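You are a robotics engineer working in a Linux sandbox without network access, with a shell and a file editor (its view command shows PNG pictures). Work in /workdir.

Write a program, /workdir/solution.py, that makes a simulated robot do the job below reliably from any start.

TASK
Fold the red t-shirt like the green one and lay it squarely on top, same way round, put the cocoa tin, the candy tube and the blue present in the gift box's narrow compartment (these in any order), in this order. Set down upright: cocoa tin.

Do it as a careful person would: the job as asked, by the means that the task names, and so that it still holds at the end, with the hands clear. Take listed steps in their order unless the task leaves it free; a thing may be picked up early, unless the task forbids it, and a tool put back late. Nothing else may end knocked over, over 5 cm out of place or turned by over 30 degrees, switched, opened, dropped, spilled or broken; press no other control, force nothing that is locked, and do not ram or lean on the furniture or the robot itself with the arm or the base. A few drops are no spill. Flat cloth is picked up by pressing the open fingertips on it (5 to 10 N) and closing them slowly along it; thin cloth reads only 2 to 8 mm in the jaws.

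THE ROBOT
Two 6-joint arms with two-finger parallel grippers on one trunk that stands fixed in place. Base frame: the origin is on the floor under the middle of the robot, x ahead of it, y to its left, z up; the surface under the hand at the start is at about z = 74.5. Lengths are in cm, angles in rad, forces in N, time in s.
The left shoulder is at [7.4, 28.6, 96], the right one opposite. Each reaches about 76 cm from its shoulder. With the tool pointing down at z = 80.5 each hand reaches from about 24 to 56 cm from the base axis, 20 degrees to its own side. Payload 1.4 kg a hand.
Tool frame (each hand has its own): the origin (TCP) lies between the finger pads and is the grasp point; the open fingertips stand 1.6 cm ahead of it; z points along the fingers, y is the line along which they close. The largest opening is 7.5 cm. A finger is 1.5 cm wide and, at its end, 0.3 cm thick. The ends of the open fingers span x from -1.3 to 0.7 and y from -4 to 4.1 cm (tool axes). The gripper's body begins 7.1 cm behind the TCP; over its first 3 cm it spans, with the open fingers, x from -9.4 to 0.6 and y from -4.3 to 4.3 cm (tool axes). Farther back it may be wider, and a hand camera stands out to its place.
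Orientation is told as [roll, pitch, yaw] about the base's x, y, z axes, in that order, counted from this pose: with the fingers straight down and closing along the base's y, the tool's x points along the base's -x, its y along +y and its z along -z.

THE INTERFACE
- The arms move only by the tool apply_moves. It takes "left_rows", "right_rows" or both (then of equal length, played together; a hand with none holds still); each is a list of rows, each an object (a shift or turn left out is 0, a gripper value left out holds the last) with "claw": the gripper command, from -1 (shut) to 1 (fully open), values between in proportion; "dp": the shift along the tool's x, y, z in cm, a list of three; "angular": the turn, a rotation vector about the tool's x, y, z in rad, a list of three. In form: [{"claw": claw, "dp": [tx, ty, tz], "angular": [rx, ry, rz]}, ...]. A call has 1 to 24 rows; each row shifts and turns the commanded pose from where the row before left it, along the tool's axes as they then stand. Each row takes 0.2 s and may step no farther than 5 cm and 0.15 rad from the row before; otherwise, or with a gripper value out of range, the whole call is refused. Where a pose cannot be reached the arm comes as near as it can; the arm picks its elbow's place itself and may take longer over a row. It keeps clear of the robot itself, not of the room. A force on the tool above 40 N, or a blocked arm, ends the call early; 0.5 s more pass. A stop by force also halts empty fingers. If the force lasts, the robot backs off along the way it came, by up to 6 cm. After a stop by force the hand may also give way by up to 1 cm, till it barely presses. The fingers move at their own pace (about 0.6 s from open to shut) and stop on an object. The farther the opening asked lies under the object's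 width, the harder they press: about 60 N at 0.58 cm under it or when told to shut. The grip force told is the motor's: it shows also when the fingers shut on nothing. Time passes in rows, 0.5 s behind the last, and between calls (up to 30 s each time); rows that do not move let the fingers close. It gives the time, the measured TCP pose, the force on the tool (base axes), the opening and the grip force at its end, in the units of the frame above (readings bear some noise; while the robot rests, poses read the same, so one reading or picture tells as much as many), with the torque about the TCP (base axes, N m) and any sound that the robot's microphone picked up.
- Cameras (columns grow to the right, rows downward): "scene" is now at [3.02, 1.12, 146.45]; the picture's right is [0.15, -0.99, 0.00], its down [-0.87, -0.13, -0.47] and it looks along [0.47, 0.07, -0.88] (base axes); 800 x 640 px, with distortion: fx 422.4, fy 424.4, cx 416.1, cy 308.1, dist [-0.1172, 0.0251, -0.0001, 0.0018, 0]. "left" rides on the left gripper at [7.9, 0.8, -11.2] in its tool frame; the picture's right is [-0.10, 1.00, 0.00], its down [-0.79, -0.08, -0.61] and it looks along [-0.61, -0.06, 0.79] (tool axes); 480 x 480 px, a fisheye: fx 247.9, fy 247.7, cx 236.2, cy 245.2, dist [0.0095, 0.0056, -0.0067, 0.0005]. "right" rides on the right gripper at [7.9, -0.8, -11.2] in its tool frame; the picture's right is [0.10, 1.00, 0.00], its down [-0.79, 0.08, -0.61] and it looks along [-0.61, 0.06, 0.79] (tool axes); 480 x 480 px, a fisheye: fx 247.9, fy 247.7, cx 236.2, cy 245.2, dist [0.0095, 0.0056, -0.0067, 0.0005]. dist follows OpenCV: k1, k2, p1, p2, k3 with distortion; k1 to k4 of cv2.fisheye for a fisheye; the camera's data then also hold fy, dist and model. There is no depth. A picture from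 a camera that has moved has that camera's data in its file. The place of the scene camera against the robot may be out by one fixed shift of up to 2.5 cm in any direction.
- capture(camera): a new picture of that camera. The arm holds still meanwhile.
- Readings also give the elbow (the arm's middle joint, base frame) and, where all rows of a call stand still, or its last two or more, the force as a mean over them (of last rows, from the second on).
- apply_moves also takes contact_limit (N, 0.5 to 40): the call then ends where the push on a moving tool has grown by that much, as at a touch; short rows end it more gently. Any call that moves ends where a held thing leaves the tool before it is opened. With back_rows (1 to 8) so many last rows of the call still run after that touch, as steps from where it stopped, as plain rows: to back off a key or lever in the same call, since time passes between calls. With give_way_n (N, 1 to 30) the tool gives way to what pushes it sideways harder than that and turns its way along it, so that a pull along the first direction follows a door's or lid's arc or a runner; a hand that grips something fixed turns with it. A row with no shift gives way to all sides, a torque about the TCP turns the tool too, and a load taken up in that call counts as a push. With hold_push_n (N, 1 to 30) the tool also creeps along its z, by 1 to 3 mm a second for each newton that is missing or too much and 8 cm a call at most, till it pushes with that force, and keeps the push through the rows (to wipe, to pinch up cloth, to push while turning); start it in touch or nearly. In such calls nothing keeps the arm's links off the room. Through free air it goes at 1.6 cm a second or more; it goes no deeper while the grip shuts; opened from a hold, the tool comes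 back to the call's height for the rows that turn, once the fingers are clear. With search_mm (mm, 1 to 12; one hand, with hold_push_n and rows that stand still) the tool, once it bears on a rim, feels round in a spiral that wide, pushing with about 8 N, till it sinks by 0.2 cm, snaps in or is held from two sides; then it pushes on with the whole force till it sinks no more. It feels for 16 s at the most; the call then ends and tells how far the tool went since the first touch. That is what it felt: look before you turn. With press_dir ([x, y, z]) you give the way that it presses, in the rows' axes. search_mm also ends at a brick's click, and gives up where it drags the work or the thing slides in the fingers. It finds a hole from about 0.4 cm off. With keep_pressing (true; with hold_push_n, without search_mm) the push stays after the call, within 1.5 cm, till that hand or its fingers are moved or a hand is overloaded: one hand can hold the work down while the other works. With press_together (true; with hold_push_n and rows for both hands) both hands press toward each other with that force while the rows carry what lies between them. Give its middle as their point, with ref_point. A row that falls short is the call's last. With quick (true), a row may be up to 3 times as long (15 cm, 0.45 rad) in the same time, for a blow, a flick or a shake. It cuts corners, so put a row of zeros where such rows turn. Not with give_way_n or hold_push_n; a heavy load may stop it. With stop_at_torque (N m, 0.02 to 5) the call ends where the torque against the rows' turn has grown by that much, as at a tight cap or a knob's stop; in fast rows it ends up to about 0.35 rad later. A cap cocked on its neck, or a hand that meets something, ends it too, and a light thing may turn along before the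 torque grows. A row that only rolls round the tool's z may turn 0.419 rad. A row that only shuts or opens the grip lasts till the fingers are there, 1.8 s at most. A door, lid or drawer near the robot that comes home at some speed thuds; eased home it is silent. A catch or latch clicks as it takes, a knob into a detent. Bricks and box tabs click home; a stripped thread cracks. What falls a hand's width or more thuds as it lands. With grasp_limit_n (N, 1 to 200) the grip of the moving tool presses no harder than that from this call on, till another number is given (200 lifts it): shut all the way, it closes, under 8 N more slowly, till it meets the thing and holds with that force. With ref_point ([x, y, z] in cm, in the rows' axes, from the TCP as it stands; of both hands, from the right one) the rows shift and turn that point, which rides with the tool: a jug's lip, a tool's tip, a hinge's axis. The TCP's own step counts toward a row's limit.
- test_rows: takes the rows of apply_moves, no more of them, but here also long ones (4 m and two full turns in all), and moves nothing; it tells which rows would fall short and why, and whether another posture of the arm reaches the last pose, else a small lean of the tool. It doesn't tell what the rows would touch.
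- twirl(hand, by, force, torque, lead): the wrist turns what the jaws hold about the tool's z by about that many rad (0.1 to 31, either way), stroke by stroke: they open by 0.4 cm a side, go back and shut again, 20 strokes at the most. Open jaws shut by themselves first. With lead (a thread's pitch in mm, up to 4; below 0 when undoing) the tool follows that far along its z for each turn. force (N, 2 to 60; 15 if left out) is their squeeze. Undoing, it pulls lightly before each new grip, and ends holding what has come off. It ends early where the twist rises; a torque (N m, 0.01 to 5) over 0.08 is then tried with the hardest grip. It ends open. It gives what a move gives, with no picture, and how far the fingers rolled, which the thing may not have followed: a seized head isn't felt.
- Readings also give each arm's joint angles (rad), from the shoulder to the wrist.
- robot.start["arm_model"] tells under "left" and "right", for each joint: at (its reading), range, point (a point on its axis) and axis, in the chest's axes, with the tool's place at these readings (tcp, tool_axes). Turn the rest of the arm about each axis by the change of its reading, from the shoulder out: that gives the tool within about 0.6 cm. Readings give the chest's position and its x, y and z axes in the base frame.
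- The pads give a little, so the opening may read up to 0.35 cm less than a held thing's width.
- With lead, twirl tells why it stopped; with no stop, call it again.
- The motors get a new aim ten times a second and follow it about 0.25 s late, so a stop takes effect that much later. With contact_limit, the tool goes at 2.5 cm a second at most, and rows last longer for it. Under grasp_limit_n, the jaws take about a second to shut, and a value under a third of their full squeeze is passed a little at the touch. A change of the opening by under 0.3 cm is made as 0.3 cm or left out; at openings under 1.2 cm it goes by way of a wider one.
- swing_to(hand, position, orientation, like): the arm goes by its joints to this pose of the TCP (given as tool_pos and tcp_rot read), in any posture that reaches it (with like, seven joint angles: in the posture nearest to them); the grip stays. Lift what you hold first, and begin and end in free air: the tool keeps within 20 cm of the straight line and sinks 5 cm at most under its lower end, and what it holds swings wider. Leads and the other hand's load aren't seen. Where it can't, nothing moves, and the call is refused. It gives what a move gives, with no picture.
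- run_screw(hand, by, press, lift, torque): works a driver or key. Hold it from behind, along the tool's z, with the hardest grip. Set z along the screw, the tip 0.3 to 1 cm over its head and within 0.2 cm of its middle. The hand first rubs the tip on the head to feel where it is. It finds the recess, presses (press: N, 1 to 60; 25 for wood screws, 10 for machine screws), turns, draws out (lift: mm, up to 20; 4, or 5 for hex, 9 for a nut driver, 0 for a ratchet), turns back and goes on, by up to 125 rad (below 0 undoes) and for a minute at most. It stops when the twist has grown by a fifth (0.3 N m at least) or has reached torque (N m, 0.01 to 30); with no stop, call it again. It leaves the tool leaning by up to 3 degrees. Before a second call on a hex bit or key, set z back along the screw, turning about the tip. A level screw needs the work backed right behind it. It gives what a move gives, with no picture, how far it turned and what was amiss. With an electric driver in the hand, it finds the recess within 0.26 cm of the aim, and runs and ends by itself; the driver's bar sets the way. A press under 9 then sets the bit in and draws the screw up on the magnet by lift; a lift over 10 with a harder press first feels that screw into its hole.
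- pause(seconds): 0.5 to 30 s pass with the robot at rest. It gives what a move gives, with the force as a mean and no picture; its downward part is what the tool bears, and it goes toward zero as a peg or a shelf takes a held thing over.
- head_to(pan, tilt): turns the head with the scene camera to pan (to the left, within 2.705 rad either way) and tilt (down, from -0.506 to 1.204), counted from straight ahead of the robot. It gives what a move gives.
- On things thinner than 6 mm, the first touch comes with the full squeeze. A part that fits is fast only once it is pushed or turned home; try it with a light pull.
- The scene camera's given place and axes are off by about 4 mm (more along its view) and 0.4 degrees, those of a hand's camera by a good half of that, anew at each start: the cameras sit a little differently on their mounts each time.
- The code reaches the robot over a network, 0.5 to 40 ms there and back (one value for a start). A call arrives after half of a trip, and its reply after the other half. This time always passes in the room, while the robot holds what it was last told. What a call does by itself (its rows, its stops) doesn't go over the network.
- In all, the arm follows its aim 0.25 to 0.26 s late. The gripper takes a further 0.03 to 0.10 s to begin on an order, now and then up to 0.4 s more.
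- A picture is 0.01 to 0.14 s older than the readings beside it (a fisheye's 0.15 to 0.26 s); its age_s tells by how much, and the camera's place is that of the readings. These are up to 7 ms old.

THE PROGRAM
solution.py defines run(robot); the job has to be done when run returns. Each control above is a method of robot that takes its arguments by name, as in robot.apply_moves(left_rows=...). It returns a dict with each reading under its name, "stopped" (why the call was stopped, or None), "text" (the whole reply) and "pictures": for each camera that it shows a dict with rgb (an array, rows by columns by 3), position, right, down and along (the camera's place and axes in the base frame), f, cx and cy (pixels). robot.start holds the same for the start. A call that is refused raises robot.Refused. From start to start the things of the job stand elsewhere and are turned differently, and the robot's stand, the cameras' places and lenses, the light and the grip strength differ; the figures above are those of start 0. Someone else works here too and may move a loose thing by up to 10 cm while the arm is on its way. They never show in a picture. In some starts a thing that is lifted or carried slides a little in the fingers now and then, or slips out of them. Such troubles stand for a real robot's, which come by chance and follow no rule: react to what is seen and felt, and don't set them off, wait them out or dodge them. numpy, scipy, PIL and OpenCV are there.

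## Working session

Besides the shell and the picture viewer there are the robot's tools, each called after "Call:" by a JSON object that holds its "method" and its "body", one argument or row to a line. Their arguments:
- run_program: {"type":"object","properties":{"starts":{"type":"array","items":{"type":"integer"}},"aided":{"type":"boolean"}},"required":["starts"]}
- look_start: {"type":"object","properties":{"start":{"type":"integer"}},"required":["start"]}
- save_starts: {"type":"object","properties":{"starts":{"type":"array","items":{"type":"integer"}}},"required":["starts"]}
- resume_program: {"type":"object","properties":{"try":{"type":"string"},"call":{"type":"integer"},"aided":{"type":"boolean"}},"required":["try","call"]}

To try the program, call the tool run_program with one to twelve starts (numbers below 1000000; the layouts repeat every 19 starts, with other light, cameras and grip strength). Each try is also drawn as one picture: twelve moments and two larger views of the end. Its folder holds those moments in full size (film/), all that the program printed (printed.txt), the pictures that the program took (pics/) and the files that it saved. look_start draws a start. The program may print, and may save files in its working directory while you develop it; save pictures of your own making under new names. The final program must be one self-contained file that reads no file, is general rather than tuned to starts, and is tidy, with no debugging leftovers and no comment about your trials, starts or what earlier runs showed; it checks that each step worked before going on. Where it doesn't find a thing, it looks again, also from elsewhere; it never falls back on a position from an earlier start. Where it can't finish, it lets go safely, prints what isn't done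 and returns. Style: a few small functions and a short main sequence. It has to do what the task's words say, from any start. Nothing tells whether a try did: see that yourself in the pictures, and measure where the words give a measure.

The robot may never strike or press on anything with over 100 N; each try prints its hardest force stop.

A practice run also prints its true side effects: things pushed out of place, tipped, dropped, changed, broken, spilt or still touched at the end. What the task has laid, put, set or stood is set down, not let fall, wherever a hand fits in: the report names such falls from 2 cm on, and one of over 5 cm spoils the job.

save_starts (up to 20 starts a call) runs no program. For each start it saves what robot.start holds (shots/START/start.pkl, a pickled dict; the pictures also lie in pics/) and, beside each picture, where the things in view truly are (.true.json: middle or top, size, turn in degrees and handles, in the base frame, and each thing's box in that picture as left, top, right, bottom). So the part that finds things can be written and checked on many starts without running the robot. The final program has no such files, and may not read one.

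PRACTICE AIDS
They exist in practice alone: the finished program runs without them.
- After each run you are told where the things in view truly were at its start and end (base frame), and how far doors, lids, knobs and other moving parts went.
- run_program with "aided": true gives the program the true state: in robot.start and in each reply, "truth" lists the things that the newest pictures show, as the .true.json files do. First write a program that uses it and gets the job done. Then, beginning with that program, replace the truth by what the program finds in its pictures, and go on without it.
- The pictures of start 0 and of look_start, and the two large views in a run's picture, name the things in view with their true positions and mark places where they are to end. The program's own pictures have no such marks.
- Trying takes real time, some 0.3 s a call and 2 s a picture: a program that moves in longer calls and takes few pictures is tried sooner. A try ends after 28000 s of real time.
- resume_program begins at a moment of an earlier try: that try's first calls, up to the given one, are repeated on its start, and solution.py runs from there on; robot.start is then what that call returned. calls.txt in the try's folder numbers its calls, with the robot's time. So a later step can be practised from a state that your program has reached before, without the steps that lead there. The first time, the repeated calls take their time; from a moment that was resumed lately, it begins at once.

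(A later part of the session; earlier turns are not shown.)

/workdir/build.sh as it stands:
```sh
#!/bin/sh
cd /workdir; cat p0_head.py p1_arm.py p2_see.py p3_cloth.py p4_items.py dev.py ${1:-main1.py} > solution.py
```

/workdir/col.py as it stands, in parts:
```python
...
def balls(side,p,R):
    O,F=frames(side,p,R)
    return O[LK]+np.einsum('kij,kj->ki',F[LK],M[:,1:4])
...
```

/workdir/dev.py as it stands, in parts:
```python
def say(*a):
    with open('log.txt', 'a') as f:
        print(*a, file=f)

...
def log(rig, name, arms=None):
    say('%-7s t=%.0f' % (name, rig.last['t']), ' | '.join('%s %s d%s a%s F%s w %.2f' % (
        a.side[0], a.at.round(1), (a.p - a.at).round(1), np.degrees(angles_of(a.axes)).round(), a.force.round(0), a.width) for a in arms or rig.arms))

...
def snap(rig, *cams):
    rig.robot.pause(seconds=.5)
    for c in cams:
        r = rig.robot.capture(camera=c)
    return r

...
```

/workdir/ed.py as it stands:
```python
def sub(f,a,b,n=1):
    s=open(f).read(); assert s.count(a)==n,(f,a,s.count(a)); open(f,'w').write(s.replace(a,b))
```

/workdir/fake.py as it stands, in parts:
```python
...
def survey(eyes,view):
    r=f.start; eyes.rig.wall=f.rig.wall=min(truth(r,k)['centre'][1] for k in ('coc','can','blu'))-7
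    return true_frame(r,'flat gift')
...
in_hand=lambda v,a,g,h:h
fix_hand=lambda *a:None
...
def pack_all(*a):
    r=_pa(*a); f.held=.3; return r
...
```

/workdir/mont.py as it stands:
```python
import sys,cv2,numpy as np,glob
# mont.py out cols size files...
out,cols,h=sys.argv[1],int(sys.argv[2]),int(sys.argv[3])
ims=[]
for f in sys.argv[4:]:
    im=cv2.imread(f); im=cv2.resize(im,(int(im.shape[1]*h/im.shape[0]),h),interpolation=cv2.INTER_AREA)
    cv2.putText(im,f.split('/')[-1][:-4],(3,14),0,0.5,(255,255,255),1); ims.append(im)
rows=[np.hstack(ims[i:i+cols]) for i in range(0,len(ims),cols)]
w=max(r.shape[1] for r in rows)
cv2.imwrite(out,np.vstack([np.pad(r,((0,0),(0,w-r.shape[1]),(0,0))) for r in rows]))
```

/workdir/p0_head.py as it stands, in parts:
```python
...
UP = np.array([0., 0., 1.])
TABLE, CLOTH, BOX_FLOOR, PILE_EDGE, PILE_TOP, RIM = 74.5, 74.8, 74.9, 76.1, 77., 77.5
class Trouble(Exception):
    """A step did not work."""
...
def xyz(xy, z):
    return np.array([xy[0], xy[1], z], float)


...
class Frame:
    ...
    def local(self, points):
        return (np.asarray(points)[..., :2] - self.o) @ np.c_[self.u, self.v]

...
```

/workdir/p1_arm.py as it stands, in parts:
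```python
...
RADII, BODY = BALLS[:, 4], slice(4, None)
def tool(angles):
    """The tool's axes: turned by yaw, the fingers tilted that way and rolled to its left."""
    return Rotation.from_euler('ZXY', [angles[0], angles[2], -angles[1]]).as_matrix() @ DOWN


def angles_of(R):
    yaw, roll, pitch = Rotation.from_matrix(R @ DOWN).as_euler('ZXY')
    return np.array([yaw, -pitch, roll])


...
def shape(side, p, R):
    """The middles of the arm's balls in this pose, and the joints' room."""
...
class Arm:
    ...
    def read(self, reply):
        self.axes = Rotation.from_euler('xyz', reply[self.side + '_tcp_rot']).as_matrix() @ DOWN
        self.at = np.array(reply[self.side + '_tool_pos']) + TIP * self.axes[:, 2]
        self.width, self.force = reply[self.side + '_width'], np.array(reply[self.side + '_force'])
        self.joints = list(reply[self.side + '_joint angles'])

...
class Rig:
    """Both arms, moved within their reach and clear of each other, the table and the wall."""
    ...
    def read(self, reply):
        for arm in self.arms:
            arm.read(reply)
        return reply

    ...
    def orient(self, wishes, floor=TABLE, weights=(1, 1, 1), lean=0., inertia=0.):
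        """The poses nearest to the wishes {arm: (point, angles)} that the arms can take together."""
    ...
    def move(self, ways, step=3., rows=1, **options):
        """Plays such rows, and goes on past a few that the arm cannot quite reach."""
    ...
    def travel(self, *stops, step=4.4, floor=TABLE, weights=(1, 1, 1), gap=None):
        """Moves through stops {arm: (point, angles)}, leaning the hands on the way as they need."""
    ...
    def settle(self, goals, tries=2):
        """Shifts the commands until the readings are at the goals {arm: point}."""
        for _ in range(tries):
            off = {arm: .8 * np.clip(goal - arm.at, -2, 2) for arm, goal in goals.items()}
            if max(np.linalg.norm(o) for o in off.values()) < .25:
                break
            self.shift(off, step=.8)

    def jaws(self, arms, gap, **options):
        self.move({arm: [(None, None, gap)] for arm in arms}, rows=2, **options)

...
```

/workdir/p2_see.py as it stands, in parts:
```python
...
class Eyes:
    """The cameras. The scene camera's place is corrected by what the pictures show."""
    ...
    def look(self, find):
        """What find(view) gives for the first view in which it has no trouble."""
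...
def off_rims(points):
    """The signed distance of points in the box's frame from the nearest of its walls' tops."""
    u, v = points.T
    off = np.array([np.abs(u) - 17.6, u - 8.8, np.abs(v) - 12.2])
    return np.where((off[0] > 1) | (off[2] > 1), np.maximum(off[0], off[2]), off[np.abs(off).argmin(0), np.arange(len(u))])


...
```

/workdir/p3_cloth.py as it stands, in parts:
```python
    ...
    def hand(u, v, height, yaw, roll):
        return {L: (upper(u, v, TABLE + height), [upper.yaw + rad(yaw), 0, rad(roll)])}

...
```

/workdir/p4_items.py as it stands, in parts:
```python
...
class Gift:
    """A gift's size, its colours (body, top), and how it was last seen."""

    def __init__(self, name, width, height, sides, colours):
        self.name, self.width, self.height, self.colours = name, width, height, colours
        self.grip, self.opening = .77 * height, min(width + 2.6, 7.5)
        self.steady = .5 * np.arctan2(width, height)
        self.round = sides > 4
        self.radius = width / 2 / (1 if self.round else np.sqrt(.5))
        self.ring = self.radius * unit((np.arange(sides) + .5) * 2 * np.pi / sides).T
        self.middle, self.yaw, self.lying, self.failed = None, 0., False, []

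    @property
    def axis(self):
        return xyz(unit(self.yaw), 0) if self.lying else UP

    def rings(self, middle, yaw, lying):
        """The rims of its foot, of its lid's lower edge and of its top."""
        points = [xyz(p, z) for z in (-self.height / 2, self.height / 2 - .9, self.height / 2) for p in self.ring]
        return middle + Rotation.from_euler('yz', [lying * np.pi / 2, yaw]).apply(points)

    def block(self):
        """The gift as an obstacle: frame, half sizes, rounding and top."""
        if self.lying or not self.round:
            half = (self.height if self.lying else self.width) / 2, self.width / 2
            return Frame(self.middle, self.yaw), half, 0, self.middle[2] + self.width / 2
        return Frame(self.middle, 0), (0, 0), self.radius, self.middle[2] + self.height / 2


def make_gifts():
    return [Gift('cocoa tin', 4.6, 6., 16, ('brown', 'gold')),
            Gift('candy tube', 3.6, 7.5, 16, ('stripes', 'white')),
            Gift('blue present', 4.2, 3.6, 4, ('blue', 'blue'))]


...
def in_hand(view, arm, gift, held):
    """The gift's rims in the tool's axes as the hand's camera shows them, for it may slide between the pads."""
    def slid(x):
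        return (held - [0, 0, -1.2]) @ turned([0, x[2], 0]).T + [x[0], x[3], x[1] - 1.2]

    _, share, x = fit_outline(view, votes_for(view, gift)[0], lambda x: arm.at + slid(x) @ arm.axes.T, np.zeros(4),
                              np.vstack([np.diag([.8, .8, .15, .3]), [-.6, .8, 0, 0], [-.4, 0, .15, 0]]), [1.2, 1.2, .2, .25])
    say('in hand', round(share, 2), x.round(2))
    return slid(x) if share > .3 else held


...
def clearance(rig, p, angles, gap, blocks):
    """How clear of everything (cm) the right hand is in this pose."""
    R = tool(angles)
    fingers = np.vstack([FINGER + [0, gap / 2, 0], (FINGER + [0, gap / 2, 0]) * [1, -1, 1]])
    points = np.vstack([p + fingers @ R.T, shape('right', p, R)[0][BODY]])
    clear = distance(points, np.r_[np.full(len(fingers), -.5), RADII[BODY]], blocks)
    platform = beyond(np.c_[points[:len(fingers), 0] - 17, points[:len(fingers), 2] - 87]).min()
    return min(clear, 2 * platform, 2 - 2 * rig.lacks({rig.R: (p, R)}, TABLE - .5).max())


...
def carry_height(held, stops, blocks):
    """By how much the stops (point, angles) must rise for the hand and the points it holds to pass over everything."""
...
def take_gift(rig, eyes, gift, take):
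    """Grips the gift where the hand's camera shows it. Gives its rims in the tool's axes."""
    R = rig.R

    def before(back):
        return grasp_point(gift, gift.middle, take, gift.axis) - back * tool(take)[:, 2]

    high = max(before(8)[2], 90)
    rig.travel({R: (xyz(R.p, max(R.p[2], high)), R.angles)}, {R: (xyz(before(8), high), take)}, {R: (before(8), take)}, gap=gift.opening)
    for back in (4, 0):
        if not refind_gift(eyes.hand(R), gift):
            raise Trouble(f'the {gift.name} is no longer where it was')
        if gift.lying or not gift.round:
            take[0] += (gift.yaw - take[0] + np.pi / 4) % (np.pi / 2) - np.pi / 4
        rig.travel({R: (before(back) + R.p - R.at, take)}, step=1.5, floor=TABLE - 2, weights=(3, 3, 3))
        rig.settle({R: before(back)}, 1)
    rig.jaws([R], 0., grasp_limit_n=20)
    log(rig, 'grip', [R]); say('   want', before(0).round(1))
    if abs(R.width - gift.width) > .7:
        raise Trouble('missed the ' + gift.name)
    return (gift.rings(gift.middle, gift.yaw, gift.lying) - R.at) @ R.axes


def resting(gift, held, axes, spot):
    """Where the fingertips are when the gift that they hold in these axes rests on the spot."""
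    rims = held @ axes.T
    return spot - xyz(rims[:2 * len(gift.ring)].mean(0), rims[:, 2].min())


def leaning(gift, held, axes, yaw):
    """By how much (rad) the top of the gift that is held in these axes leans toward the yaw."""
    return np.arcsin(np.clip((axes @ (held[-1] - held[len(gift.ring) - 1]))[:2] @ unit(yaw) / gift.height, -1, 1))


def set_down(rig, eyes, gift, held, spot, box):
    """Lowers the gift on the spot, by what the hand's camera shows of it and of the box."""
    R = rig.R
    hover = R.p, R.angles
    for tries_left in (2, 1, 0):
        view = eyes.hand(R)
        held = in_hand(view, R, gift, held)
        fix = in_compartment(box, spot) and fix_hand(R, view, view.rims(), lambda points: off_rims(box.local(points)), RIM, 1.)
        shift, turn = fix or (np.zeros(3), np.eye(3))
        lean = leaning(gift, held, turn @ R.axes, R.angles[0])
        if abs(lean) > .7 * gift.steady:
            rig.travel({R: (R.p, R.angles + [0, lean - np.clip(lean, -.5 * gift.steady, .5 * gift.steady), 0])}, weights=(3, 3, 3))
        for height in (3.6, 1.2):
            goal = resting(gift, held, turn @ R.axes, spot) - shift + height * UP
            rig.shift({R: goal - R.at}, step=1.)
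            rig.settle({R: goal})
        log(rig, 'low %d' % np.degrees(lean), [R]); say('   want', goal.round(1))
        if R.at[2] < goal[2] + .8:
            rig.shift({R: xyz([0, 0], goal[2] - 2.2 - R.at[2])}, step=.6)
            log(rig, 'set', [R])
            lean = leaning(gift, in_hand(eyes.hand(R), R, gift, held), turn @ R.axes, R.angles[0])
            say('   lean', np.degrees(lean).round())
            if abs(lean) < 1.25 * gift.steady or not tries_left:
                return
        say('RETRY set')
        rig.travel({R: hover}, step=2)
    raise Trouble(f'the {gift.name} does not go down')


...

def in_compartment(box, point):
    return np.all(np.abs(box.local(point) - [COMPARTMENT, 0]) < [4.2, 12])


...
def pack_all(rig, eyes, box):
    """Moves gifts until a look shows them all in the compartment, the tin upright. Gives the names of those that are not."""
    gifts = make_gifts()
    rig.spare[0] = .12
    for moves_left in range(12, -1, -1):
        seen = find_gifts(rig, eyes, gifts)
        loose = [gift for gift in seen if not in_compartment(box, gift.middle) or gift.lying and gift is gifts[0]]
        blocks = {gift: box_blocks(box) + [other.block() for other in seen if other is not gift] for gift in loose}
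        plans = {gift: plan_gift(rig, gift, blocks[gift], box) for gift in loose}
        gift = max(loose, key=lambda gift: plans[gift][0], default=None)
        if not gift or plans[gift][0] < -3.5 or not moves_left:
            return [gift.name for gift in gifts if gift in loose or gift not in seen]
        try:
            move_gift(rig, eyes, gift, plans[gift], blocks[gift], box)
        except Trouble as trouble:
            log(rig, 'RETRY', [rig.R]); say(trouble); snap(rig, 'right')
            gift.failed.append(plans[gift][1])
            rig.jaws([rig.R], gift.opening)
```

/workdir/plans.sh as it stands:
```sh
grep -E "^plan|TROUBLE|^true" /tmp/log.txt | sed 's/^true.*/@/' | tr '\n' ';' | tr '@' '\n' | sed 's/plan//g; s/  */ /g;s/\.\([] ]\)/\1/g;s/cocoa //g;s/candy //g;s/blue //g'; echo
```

```bash
cd /workdir && for s in 58 59 61 70 72 74; do echo "== $s"; sed -n '/^TRUE END/,$p' runs/039_start$s/log.txt | tail -n +2 | grep -v "^find\|^box\|refind\|^reset\|rise" | awk '/^plan/{if(bad)print buf; buf="";bad=0} {buf=buf"\n"$0} /RETRY/{bad=1} END{if(bad)print buf}' | cut -c1-110; done; ls runs/039_start65/pics | grep right.png | tail -14 | tr '\n' ' '; ls runs/039_start60/pics | grep right.png | tail -10 | tr '\n' ' '
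```

```text
== 58

plan cocoa tin 2.0 [-11.  25.] [-2. 25.] [13.2  6.1]
grip    t=228 r [ 34.3 -36.3  77.3] d[-0.   0.2 -0.3] a[-11.  25.   0.] F[-2. -1.  2.] w 4.55
   want [ 34.3 -36.3  77.4]
in hand 0.91 [ 0.07  0.1  -0.05 -0.11]
fix right [ 0.1 -0.   0. ] [ 0.  1. -1.] 0.94 206
low -2  t=245 r [ 60.4 -11.3  81. ] d[-0.   0.3 -0.1] a[-0. 26.  1.] F[-4. -2. -1.] w 4.53
   want [ 59.8 -11.6  79.5]
RETRY set
in hand 0.9 [ 0.18 -0.12 -0.03 -0.07]
fix right [0.1 0.2 0.2] [-0.  1. -1.] 0.9 208
low -3  t=256 r [ 59.6 -11.9  77.9] d[0.4 0.2 0.5] a[-0. 24.  0.] F[2. 2. 2.] w 4.53
   want [ 60.  -11.7  79.4]
set     t=257 r [ 59.5 -11.8  77.9] d[ 0.4  0.1 -0.2] a[-0. 24.  0.] F[2. 1. 2.] w 4.53
in hand 0.81 [-0.36  0.28 -0.03  0.15]
   lean -5.0

plan blue present 1.8 [-11.  15.] [-2. 15.] [13.2 -7.6]
grip    t=280 r [ 43.3 -36.4  75.4] d[-0.4  0.  -0.9] a[-9. 16. -1.] F[-1.  0.  2.] w 4.12
   want [ 43.3 -36.3  75.5]
in hand 0.72 [ 0.    0.    0.03 -0.34]
fix right [ 0.3 -0.2  0.2] [ 3.  1. -0.] 0.9 209
low 3   t=293 r [ 60.9 -24.9  80.4] d[-1.1  0.3 -1.3] a[-1. 18.  1.] F[-6. -1.  0.] w 4.12
   want [ 59.1 -25.   77.8]
RETRY set
in hand 0.73 [-0.01  0.06 -0.03  0.  ]
fix right [0.3 0.  0.1] [3. 1. 0.] 0.86 204
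low 2   t=301 r [ 60.3 -25.1  80. ] d[-0.6 -0.1 -0.9] a[-1. 18.  1.] F[-5. -0.  0.] w 4.12
   want [ 59.1 -25.2  77.9]
RETRY set
in hand 0.72 [ 0.02  0.06 -0.02 -0.02]
fix right [0.3 0.1 0.3] [2. 1. 0.] 0.91 200
low 0   t=310 r [ 60.9 -25.1  80.8] d[-1.2 -0.1 -2. ] a[-1. 19.  1.] F[-6. -0.  0.] w 4.12
   want [ 59.1 -25.2  77.7]
RETRY set
TROUBLE t=311 r [ 60.1 -25.3  83.9] d[-0.7 -0.2 -0.5] a[-1. 17.  1.] F[-5. -1. -2.] w 4.12
the blue present does not go down
RETRY   t=318 r [ 41.8 -36.   80.5] d[-0.2 -0.1  0.8] a[-10.  15.  -1.] F[ 0. -0. -1.] w 6.03
the blue present does not go down
== 59

plan blue present 1.7 [-82.  20.] [-2. 20.] [13.2 -7.6]
grip    t=243 r [ 40.1 -40.6  75.6] d[-0.6 -0.2 -0.8] a[-81.  20.   1.] F[0. 1. 2.] w 4.16
   want [ 40.  -40.3  75.7]
LAPSE stopped in row 10 (right hand): the held thing left the tool; the commanded pose is now the measured one
TROUBLE t=247 r [ 50.2 -37.3  83.1] d[0. 0. 0.] a[-56.  21.   1.] F[-1. -0.  0.] w 1.36
stopped in row 10 (right hand): the held thing left the tool; the commanded pose is now the measured one
RETRY   t=250 r [ 49.1 -36.   88.1] d[0.1 0.2 1.6] a[-56.  20.  -0.] F[-2. -0. -2.] w 5.98
stopped in row 10 (right hand): the held thing left the tool; the commanded pose is now the measured one
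== 61

plan blue present 1.8 [28. 15.] [ 7. 15.] [13.3 -7.6]
grip    t=307 r [ 41.  -34.2  75.9] d[-0.7  0.2 -0.9] a[28. 16. -1.] F[-1. -1.  4.] w 4.13
   want [ 40.7 -34.1  75.9]
in hand 0.76 [-0.38 -0.06  0.07 -0.32]
fix right [ 0.3  0.1 -0. ] [ 2.  2. -1.] 0.96 204
low 5   t=319 r [ 58.7 -19.7  79.8] d[-0.7 -0.4 -0.9] a[ 8. 17.  1.] F[-6. -2.  0.] w 4.10
   want [ 57.7 -19.9  78.1]
RETRY set
in hand 0.72 [ 0.17  0.36 -0.09  0.  ]
fix right [ 0.3  0.1 -0.1] [ 2.  2. -1.] 0.95 209
low 0   t=328 r [ 59.5 -19.5  81.2] d[-1.2 -0.5 -1.7] a[ 8. 18.  1.] F[-7. -1.  0.] w 4.10
   want [ 57.6 -19.9  78.3]
RETRY set
in hand 0.72 [ 0.02  0.06 -0.02 -0.04]
fix right [ 0.3 -0.1 -0.1] [ 2.  2. -1.] 0.96 207
low 0   t=338 r [ 58.3 -19.6  80. ] d[-0.5  0.  -0.6] a[ 8. 16.  0.] F[-6. -1.  0.] w 4.10
   want [ 57.5 -19.7  78.4]
RETRY set
TROUBLE t=339 r [ 59.1 -19.7  84.7] d[-0.9 -0.4 -1.2] a[ 7. 17.  1.] F[-7. -2. -1.] w 4.10
the blue present does not go down
RETRY   t=345 r [ 39.1 -34.5  80.9] d[ 0.1 -0.2  1. ] a[27. 14. -0.] F[-1.  0. -2.] w 6.02
the blue present does not go down
== 70

plan blue present 1.8 [-23.  15.] [-2. 15.] [13.2 -7.6]
grip    t=294 r [ 48.7 -25.8  75.8] d[-0.7 -0.2 -1.2] a[-17.  16.   0.] F[0. 0. 1.] w 4.18
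   want [ 48.7 -25.8  75.9]
in hand 0.73 [ 0.18  0.18 -0.02 -0.22]
fix right [ 0.3 -0.3  0.1] [ 3.  1. -2.] 0.86 201
low -1  t=304 r [ 58.6 -14.4  78.8] d[-0.6  0.2 -0.6] a[-1. 18.  1.] F[-6. -2. -1.] w 4.16
   want [ 57.6 -14.7  77.9]
RETRY set
in hand 0.73 [ 0.01  0.06 -0.02  0.04]
fix right [ 0.2 -0.   0. ] [ 3.  1. -2.] 0.86 203
low 0   t=310 r [ 57.5 -15.   77.9] d[ 0.4 -0.  -0.3] a[-1. 15.  0.] F[3. 1. 0.] w 4.16
   want [ 57.6 -15.   78. ]
set     t=312 r [ 58.3 -14.8  77.3] d[-0.4 -0.3 -1.7] a[-1. 17.  1.] F[-1.  1.  1.] w 4.16
in hand 0.7 [ 0.06 -0.12  0.   -0.02]
   lean -2.0
== 72
== 74
185_right.png 194_right.png 197_right.png 205_right.png 215_right.png 218_right.png 229_right.png 242_right.png 250_right.png 254_right.png 261_right.png 270_right.png 280_right.png 286_right.png 199_right.png 207_right.png 215_right.png 219_right.png 227_right.png 236_right.png 239_right.png 247_right.png 250_right.png 261_right.png 
```

```bash
cd /workdir && python mont.py v/m.png 5 330 runs/039_start65/pics/{218,229,242,250,254}_right.png runs/039_start60/pics/{219,227,236,239,261}_right.png; ls runs/039_start65/pics | grep right.png | tail -18 | tr '\n' ' '; grep capture runs/039_start65/calls.txt | tail -22 | tr '\n' ';'
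```

```text
122_right.png 164_right.png 168_right.png 176_right.png 185_right.png 194_right.png 197_right.png 205_right.png 215_right.png 218_right.png 229_right.png 242_right.png 250_right.png 254_right.png 261_right.png 270_right.png 280_right.png 286_right.png 131 204.0 s capture;134 206.3 s capture;137 215.6 s capture;140 218.2 s capture;147 231.3 s capture;156 241.8 s capture;161 249.2 s capture;164 256.8 s capture;167 259.3 s capture;174 272.8 s capture;183 281.9 s capture;186 285.0 s capture;196 297.1 s capture;208 318.9 s capture;213 324.2 s capture;216 330.8 s capture;220 333.9 s capture;226 345.2 s capture;235 356.1 s capture;244 365.5 s capture;250 372.2 s capture;255 379.9 s capture;
```

View /workdir/v/m.png

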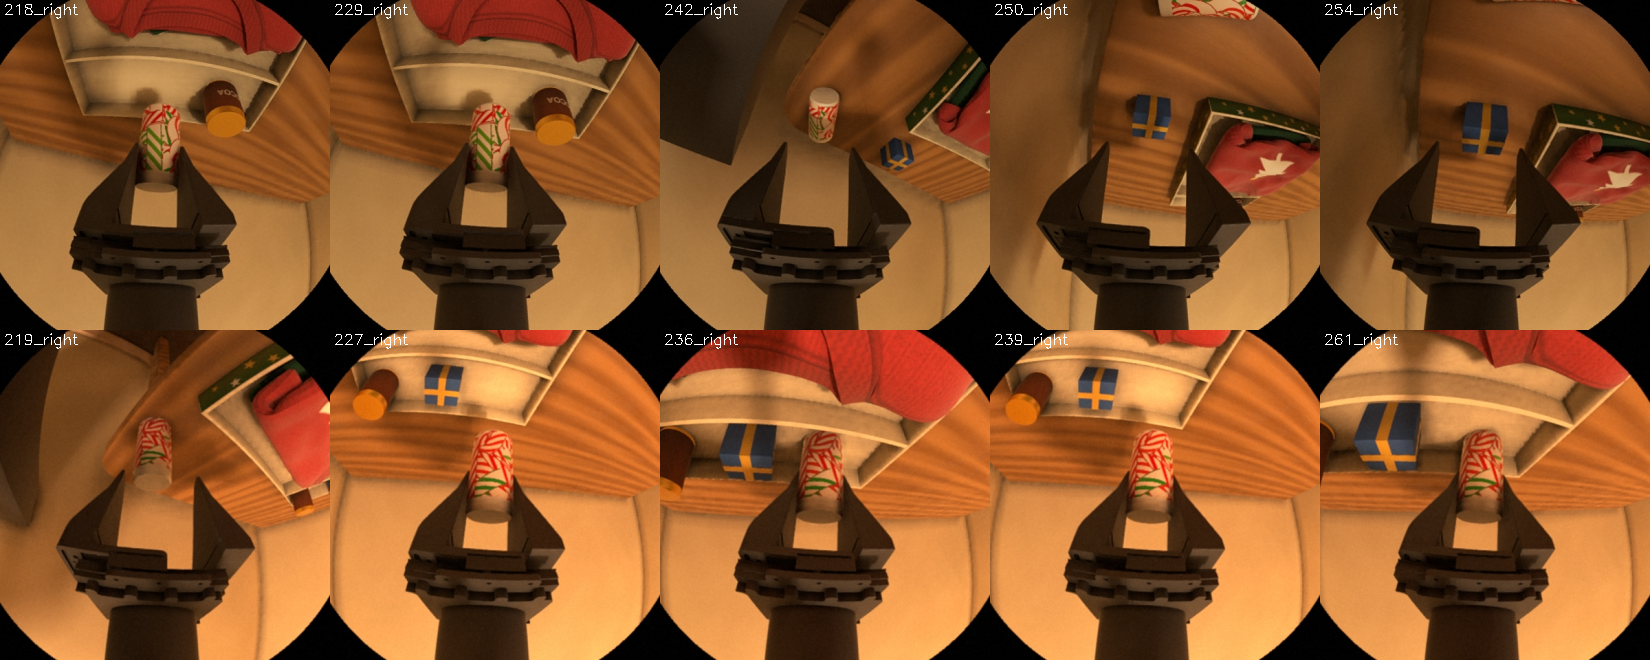

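```bash
cd /workdir && cat > inh.py <<'E'
import sys,glob,re,numpy as np
rows={}
for d in sorted(glob.glob('runs/03[2-9]_*')+glob.glob('runs/04*')):
    try: L=open(d+'/log.txt').read().splitlines()
    except OSError: continue
    g=None
    for l in L:
        if l.startswith('plan'): g=l.split()[2]; first=True
        if l.startswith('in hand') and first:
            first=False; x=np.array(re.search(r'\[(.*)\]',l)[1].split(),float); rows.setdefault(g,[]).append((d[5:].replace('_start','/'),float(l.split()[2]),x))
for g,r in rows.items():
    X=np.array([x for *_,x in r]); print(g,len(r),'median',np.median(X,0),'mad',np.median(np.abs(X-np.median(X,0)),0).round(2),'share',np.percentile([s for _,s,_ in r],[0,10,50]))
    for n,s,x in r:
        if (np.abs(x-np.median(X,0))>[.45,.45,.13,9]).any(): print('   ',n,s,x)
E
python inh.py; grep -l "left the tool" runs/0[234]*/log.txt | tr '\n' ' '
```

```text
tin 42 median [ 0.085  0.    -0.03   0.   ] mad [0.19 0.17 0.03 0.17] share [0.61  0.661 0.875]
    034/28 0.84 [-0.37  0.86  0.23  0.24]
    034/33 0.8 [0.29 0.62 0.01 0.26]
    034/35 0.76 [-0.3   0.74  0.09  0.22]
    035/30 0.92 [ 0.65 -0.28 -0.09 -0.24]
    035/31 0.79 [-0.45  1.09  0.05  0.21]
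    035/49 0.88 [ 0.98 -0.4  -0.13  0.15]
    039/74 0.62 [-0.51 -0.04  0.1  -0.07]
present 45 median [ 0.    0.    0.01 -0.04] mad [0.15 0.1  0.02 0.12] share [0.6   0.634 0.72 ]
    032/20 0.75 [ 0.01  0.46 -0.   -0.48]
    032/37 0.74 [ 0.18  0.5   0.18 -0.26]
    034/35 0.76 [0.1  0.13 0.17 0.47]
    035/30 0.68 [ 0.61 -0.46 -0.2  -0.04]
    035/49 0.64 [ 0.64 -0.22 -0.17 -0.07]
    035/56 0.66 [ 0.48  0.72 -0.1  -0.28]
tube 45 median [ 0.3  -0.5  -0.06 -0.07] mad [0.28 0.3  0.05 0.11] share [0.47  0.544 0.76 ]
    032/21 0.78 [ 0.2  -1.14 -0.08 -0.24]
    032/26 0.77 [-0.15  0.24  0.01  0.2 ]
    034/24 0.86 [ 0.41 -1.12 -0.09  0.13]
    034/26 0.77 [-0.17  0.18  0.    0.13]
    035/19 0.77 [ 1.09 -0.12  0.05  0.04]
    035/25 0.49 [0.3  0.52 0.01 0.  ]
    035/28 0.53 [ 0.69 -1.26 -0.11 -0.09]
    035/30 0.88 [ 0.51  0.46  0.01 -0.02]
    035/33 0.83 [-0.12  0.24 -0.02 -0.14]
    035/47 0.55 [ 0.48 -1.02 -0.06 -0.1 ]
    035/49 0.89 [ 0.95 -0.34 -0.22 -0.15]
    035/56 0.71 [ 0.69 -1.14 -0.18 -0.07]
    039/58 0.76 [ 0.84 -0.28 -0.12 -0.32]
    039/59 0.84 [ 1.13  0.84  0.   -0.15]
    039/61 0.66 [ 0.18 -1.41 -0.03 -0.34]
    039/62 0.82 [-0.34 -0.88 -0.06 -0.24]
    039/64 0.72 [-0.15  0.12 -0.03 -0.07]
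    039/65 0.47 [ 0.65 -1.89 -0.12 -0.24]
    039/69 0.75 [-0.29  0.07 -0.1   0.  ]
    039/72 0.77 [ 1.04 -1.53 -0.14  0.07]
runs/026_start1/log.txt runs/034_start48/log.txt runs/035_start52/log.txt runs/039_start59/log.txt runs/039_start60/log.txt 
```

```bash
cd /workdir && grep -A16 "^corner" runs/039_start74/log.txt | cut -c1-130; grep -B1 -A1 LAPSE runs/039_start72/log.txt | cut -c1-200; cat main2.py; python fin.py v/f.png 6 10 79.5 $(ls -d runs/039_* | sort -t t -k3 -n)
```

```text
corner 21.7 -7.4
down    t=112 r [33.8 14.1 74.8] d[-1.  -2.4 -3.2] a[14. 21.  5.] F[-1. -2.  6.] w 5.50
   off [array([-0.2, -0.4])]
shut    t=115 r [33.7 12.7 74.5] d[-1.1  1.5 -2.9] a[14. 18. -2.] F[-3. -9.  9.] w 0.00
   off [array([-0.1, -4.5])]
   widths [0.0]
RETRY pinch
down    t=122 r [33.7 14.6 75.2] d[-0.9 -1.3 -1.9] a[14. 20.  3.] F[0. 1. 2.] w 5.57
   off [array([-0.4, -0.3])]
shut    t=124 r [33.  17.3 74.5] d[-0.6  1.6 -1.2] a[10. 19.  7.] F[-2. -7.  3.] w 0.22
   off [array([-0.9, -0.4])]
   widths [0.22]
RETRY pinch
down    t=132 r [33.7 14.8 74.8] d[-1.1 -1.7 -2.5] a[14. 21.  5.] F[ 0. -0.  5.] w 5.63
   off [array([-0.3, -0.6])]
shut    t=135 r [33.4 14.8 74.6] d[-1.2  3.5 -2.2] a[11. 17.  1.] F[ -2. -10.   8.] w 0.35
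   off [array([-0.4, -3.4])]
there   t=38 l [46.  42.6 76.1] d[ 0.2  0.3 -0.9] a[96. -1. 12.] F[-5. -2.  1.] w 0.23 | r [49.1 15.8 76.8] d[-0.8 -1.6 -1.9] a[ 95.  32. -26.] F[2. 4. 5.] w 0.20
LAPSE [('right', "row 1 (row 1: the arm can't take that pose from this posture; short by 0.0 cm and 0.052 rad)")]
wiped   t=48 l [50.2 43.6 75.1] d[-0.5 -0.4 -0.8] a[96.  0. 10.] F[-3. -1.  1.] w 2.05 | r [52.6 16.5 77.3] d[-0.8 -1.9 -3.8] a[ 93.  36. -30.] F[-5. -4.  4.] w 1.98


def run(robot):
    rig = Rig(robot)
    eyes = Eyes(rig)
    say('true', *[(t['name'], t['centre'], t['yaw']) for t in robot.start.get('truth', []) if t['name'][:3] in ('coc', 'can', 'blu')])
    try:
        shirt, box, pile = survey(rig, eyes)
        pack_all(rig, eyes, box)
        eyes.scene()
    except Trouble as e:
        log(rig, 'TROUBLE'); say(e); snap(rig, 'scene', 'right')
```

View /workdir/v/f.png

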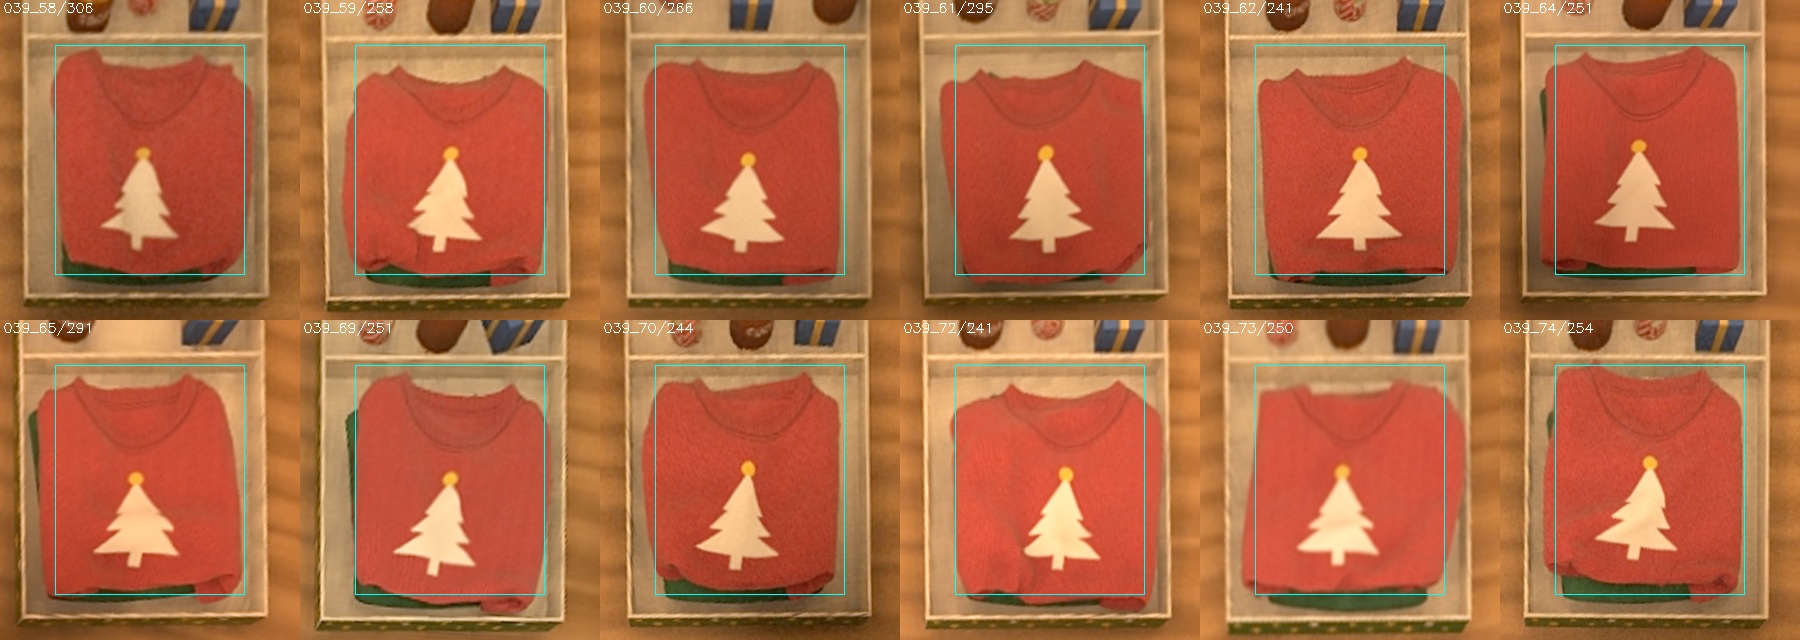

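```bash
cd /workdir
python - <<'E'
from ed import sub
sub('p1_arm.py','''    def jaws(self''','''    def steer(self, arm, p, angles, tries=2):
        """Moves the command by what the reading lacks of this whole pose, so that each joint makes up for its own lag."""
        p, angles = self.orient({arm: (p, angles)}, TABLE - 2, (3, 3, 3))[arm]
        for _ in range(tries):
            self.move({arm: [(arm.p + p - arm.at, tool(angles) @ arm.axes.T @ arm.R, None)]}, step=1.2)
            arm.angles = angles_of(arm.R); say('   steer', (arm.at - p).round(1), np.degrees(angles_of(arm.axes) - angles).round(), (arm.p - arm.at).round(1))
            if np.linalg.norm(p - arm.at) < .35:
                break

    def jaws(self''')
sub('p4_items.py','''    """A gift's size, its colours (body, top), and how it was last seen."""

    def __init__(self, name, width, height, sides, colours):
        self.name, self.width, self.height, self.colours = name, width, height, colours
''','''    """A gift's size, its colours (body, top), whether it has to end upright, and how it was last seen."""

    def __init__(self, name, width, height, sides, colours, upright=False):
        self.name, self.width, self.height, self.colours, self.upright = name, width, height, colours, upright
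''')
sub('p4_items.py','''self.middle, self.yaw, self.lying, self.failed = None, 0., False, []''','''self.middle, self.yaw, self.lying, self.dropped, self.failed = None, 0., False, False, []''')
sub('p4_items.py',"('brown', 'gold')),","('brown', 'gold'), upright=True),")
sub('p4_items.py','''    """The gift's rims in the tool's axes as the hand's camera shows them, for it may slide between the pads."""
''','''    """The rims, in the tool's axes, of a gift that has to end upright and may have slid between the pads."""
    if not gift.upright:
        return held

''')
sub('p4_items.py','''    points = np.vstack([p + fingers @ R.T, shape('right', p, R)[0][BODY]])
''','''    balls, room = shape('right', p, R)
    points = np.vstack([p + fingers @ R.T, balls[BODY]])
''')
sub('p4_items.py','''return min(clear, 2 * platform, 2 - 2''','''return min(clear, 2 * platform, 1 + 2 * max(room[0], 0), 2 - 2''')
sub('p4_items.py','''        rig.travel({R: (before(back) + R.p - R.at, take)}, step=1.5, floor=TABLE - 2, weights=(3, 3, 3))
        rig.settle({R: before(back)}, 1)
''','''        rig.steer(R, before(back), take)
''')
s=open('p4_items.py').read()
a=s.index('def set_down('); b=s.index('def in_compartment')
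s=s[:a]+'''def lower(rig, p, angles):
    """Lowers the hand until what it holds rests, as it should with the fingertips at p. Tells whether it got there."""
    R = rig.R
    for height in 3.6, 1.2:
        rig.steer(R, p + height * UP, angles)
    if R.at[2] < p[2] + 2.1:
        rig.shift({R: (p[2] - 1 - R.at[2]) * UP}, step=.6)
    log(rig, 'set', [R]); say('   want', p.round(1))
    return R.at[2] < p[2] + 1.7


def set_down(rig, eyes, gift, held, spot, angles, box):
    """Stands the gift on the spot, by what the hand's camera shows of it and of the box."""
    R = rig.R
    hover = R.p, R.angles
    for tries_left in (2, 1, 0):
        view = eyes.hand(R)
        rims = in_hand(view, R, gift, held)
        fix = in_compartment(box, spot) and fix_hand(R, view, view.rims(), lambda points: off_rims(box.local(points)), RIM, 1.)
        shift, turn = fix or (np.zeros(3), np.eye(3))
        lean = leaning(gift, rims, turn @ tool(angles), angles[0])
        righted = angles + [0, np.clip(lean - np.clip(lean, -.5 * gift.steady, .5 * gift.steady), -.3, .15), 0]
        if lower(rig, resting(gift, rims, turn @ tool(righted), spot) - shift, righted):
            if gift.upright:
                lean = leaning(gift, in_hand(eyes.hand(R), R, gift, rims), turn @ R.axes, angles[0])
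            say('   lean', np.degrees(lean).round(), np.degrees(righted - angles).round())
            if not gift.upright or abs(lean) < 1.25 * gift.steady or not tries_left:
                return
        say('RETRY set')
        rig.travel({R: (xyz(R.p, hover[0][2]), R.angles)}, {R: hover}, step=2)
    raise Trouble(f'the {gift.name} does not go down')


def move_gift(rig, eyes, gift, plan, blocks, box):
    """Carries the gift to the plan's spot, or back to where it was if it cannot be set down there."""
    R = rig.R
    _, take, put, spot = plan
    say('plan', gift.name, round(plan[0], 1), np.degrees(take[:2]).round(), np.degrees(put[:2]).round(), box.local(spot).round(1))
    held = take_gift(rig, eyes, gift, take)
    stops = [(R.at, angles_of(R.axes)), (resting(gift, held, tool(put), spot), put)]
    if in_compartment(box, spot):
        beside = xyz(box.v * (np.clip(box.local(R.p)[1], -16, 16) - box.local(spot)[1]), 0)
        stops.insert(1, (stops[1][0] + beside, (take + 2 * put) / 3))
    rise = carry_height(held, stops, blocks)
    say('   rise', rise)
    way = [{R: (p + rise * UP, angles)} for p, angles in stops]
    try:
        rig.travel(*way, step=2.2, weights=(1, 3, 3))
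        set_down(rig, eyes, gift, held, spot, put, box)
        gift.dropped = False
    except Trouble as trouble:
        log(rig, 'TROUBLE', [R]); say(trouble)
        if R.width < gift.width - 1 or 'left the tool' in str(trouble):
            gift.dropped = True
        else:
            rig.travel({R: (xyz(R.p, way[-1][R][0][2]), R.angles)}, *way[-2::-1], step=2.2)
            lower(rig, *stops[0])
        raise
    finally:
        rig.move({R: [(None, None, gift.width + 1.8)]}, rows=3)
        rig.shift({R: -5 * R.R[:, 2] + 2 * UP}, step=2)
    gift.middle = spot + gift.height / 2 * UP


'''+s[b:]
open('p4_items.py','w').write(s)
sub('p4_items.py','''    """Moves gifts until a look shows them all in the compartment, the tin upright. Gives the names of those that are not."""''','''    """Moves gifts until a look shows them all set down in the compartment. Gives the names of those that are not."""''')
sub('p4_items.py','''if not in_compartment(box, gift.middle) or gift.lying and gift is gifts[0]]''','''if not in_compartment(box, gift.middle) or gift.dropped or gift.upright and gift.lying]''')
E
cat > main2.py <<'E'


def run(robot):
    rig = Rig(robot)
    eyes = Eyes(rig)
    say('true', *[(t['name'], t['centre'], t['yaw']) for t in robot.start.get('truth', []) if t['name'][:3] in ('coc', 'can', 'blu')]); say('TRUE END')
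    try:
        box = eyes.look(lambda view: survey(eyes, view))
        print(pack_all(rig, eyes, box))
    except Trouble as e:
        log(rig, 'TROUBLE'); say(e); snap(rig, 'scene', 'right')
E
./build.sh main2.py && rm -f /tmp/log.txt && python fake.py 0 1 2 3 4 5 6 7 8 9 10 11 12 13 14 15 16 17 18 | grep -v "reachR" | tr '\n' ' '; sh plans.sh
```

```text
[] 0    t=63 [] 1    t=63 [] 2    t=63 [] 3    t=61 [] 4    t=59 [] 5    t=61 [] 6    t=58 [] 7    t=60 [] 8    t=65 [] 9    t=62 [] 10    t=58 [] 11    t=61 [] 12    t=65 [] 13    t=76    play:233 1.7 wallR row 7 [22. 50. 98.] [ 37. -25.  90.]    play:233 2.8 wallR row 22 [22. 50. 98.] [ 29. -31. 111.]    play:233 2.8 wallR row 0 [22. 50. 98.] [ 29. -31. 111.]    play:233 2.8 wallR row 21 [22. 50. 98.] [ 29. -31. 111.]    play:233 2.8 wallR row 0 [22. 50. 98.] [ 29. -31. 111.]    play:233 2.8 wallR row 21 [22. 50. 98.] [ 29. -31. 111.] [] 14    t=67 [] 15    t=61 [] 16    t=63 [] 17    t=61 [] 18    t=64 
; tin 1.8 [-14 35] [ 1 35] [13.3 6.1]; tube 1.8 [-54 30] [ 1 30] [13.3 -0.8]; present 1.7 [-17 25] [ 1 25] [13.3 -7.6];
; tin 1.9 [-21 30] [-2 30] [13.3 6.1]; present 1.8 [-11 15] [-2 15] [13.2 -7.6]; tube 1.6 [-83 20] [-2 20] [13.2 -0.8];
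; tube 1.9 [-5 35] [-2 35] [13.3 6.1]; present 1.7 [ 7 25] [-2 25] [13.2 -7.6]; tin 1.6 [-75 25] [-2 25] [13.2 -0.8];
; tin 1.7 [-0 35] [-1 35] [13.3 6.1]; present 1.7 [-26 20] [-1 20] [13.3 -7.6]; tube 1.6 [-54 25] [-1 25] [13.3 -0.8];
; tube 2.0 [-7 25] [ 7 25] [13.2 6.1]; tin 2.0 [-11 20] [ 7 20] [13.3 -0.8]; present 1.6 [26 20] [ 7 20] [13.3 -7.6];
; tin 1.9 [-13 30] [-10 30] [13.3 6.1]; present 1.8 [ 4 15] [-10 15] [13.2 -7.6]; tube 1.5 [101 20] [-10 20] [13.2 -0.8];
; tube 2.0 [-4 25] [-5 25] [13.2 6.1]; tin 2.1 [-23 15] [-5 15] [13.2 -0.8]; present 1.7 [-19 25] [-5 25] [13.2 -7.6];
; tube 2.1 [-18 15] [ 3 15] [13.2 6.1]; tin 1.9 [ 3 10] [ 3 10] [13.2 -0.8]; present 1.7 [-50 25] [ 3 25] [13.3 -7.6];
; tin 1.9 [-14 30] [17 30] [13.2 6.1]; tube 1.7 [-73 30] [17 30] [13.2 -0.8]; present 1.4 [11 30] [17 30] [13.2 -7.6];
; present 1.4 [-47 25] [-5 25] [13.2 -7.6]; tube 1.2 [-3 40] [ 5 40] [13.2 6.1]; tin 1.7 [-36 35] [-5 35] [13.2 -0.8];
; tube 2.1 [ 3 15] [ 1 15] [13.3 6.1]; present 1.8 [-18 15] [ 1 15] [13.3 -7.6]; tin 0.5 [32 0] [-9 0] [13.3 -0.8];
; tube 1.8 [-29 30] [-7 30] [13.3 6.1]; tin 1.8 [-63 20] [-7 20] [13.2 -0.8]; present 1.7 [-22 25] [-7 25] [13.2 -7.6];
; tube 1.5 [-18 40] [11 40] [13.2 6.1]; tin 1.6 [-37 35] [11 35] [13.2 -0.8]; present 0.3 [-58 30] [31 35] [13.3 -7.6];
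; tube 1.8 [-13 35] [-1 35] [13.2 6.1]; present 1.7 [-21 20] [-1 20] [13.2 -7.6]; tin 1.6 [-69 25] [-1 25] [13.2 -0.8];
; present 0.4 [-34 25] [27 40] [13.3 -7.6]; tube 0.0 [63 45] [ 7 45] [13.2 6.1]; tin 0.4 [-6 40] [ 7 40] [13.2 -0.8];
; tube 1.9 [-6 35] [ 1 35] [13.2 6.1]; tin 1.9 [-3 30] [ 1 30] [13.2 -0.8]; present 1.5 [-49 20] [ 1 20] [13.2 -7.6];
; present 1.6 [-73 25] [-14 25] [13.3 -7.6]; tube 1.5 [-17 40] [-14 40] [13.3 6.1]; tin 1.7 [-37 35] [-14 35] [13.2 -0.8];
; tube 1.9 [-1 35] [-2 35] [13.3 6.1]; tin 1.9 [-0 30] [-2 30] [13.2 -0.8]; present 1.3 [-25 15] [-2 15] [13.2 -7.6];
; tube 1.5 [-24 40] [ 6 40] [13.2 6.1]; tin 1.2 [-23 35] [ 6 35] [13.3 -0.8]; present 0.6 [ 9 40] [26 40] [13.2 -7.6];
```

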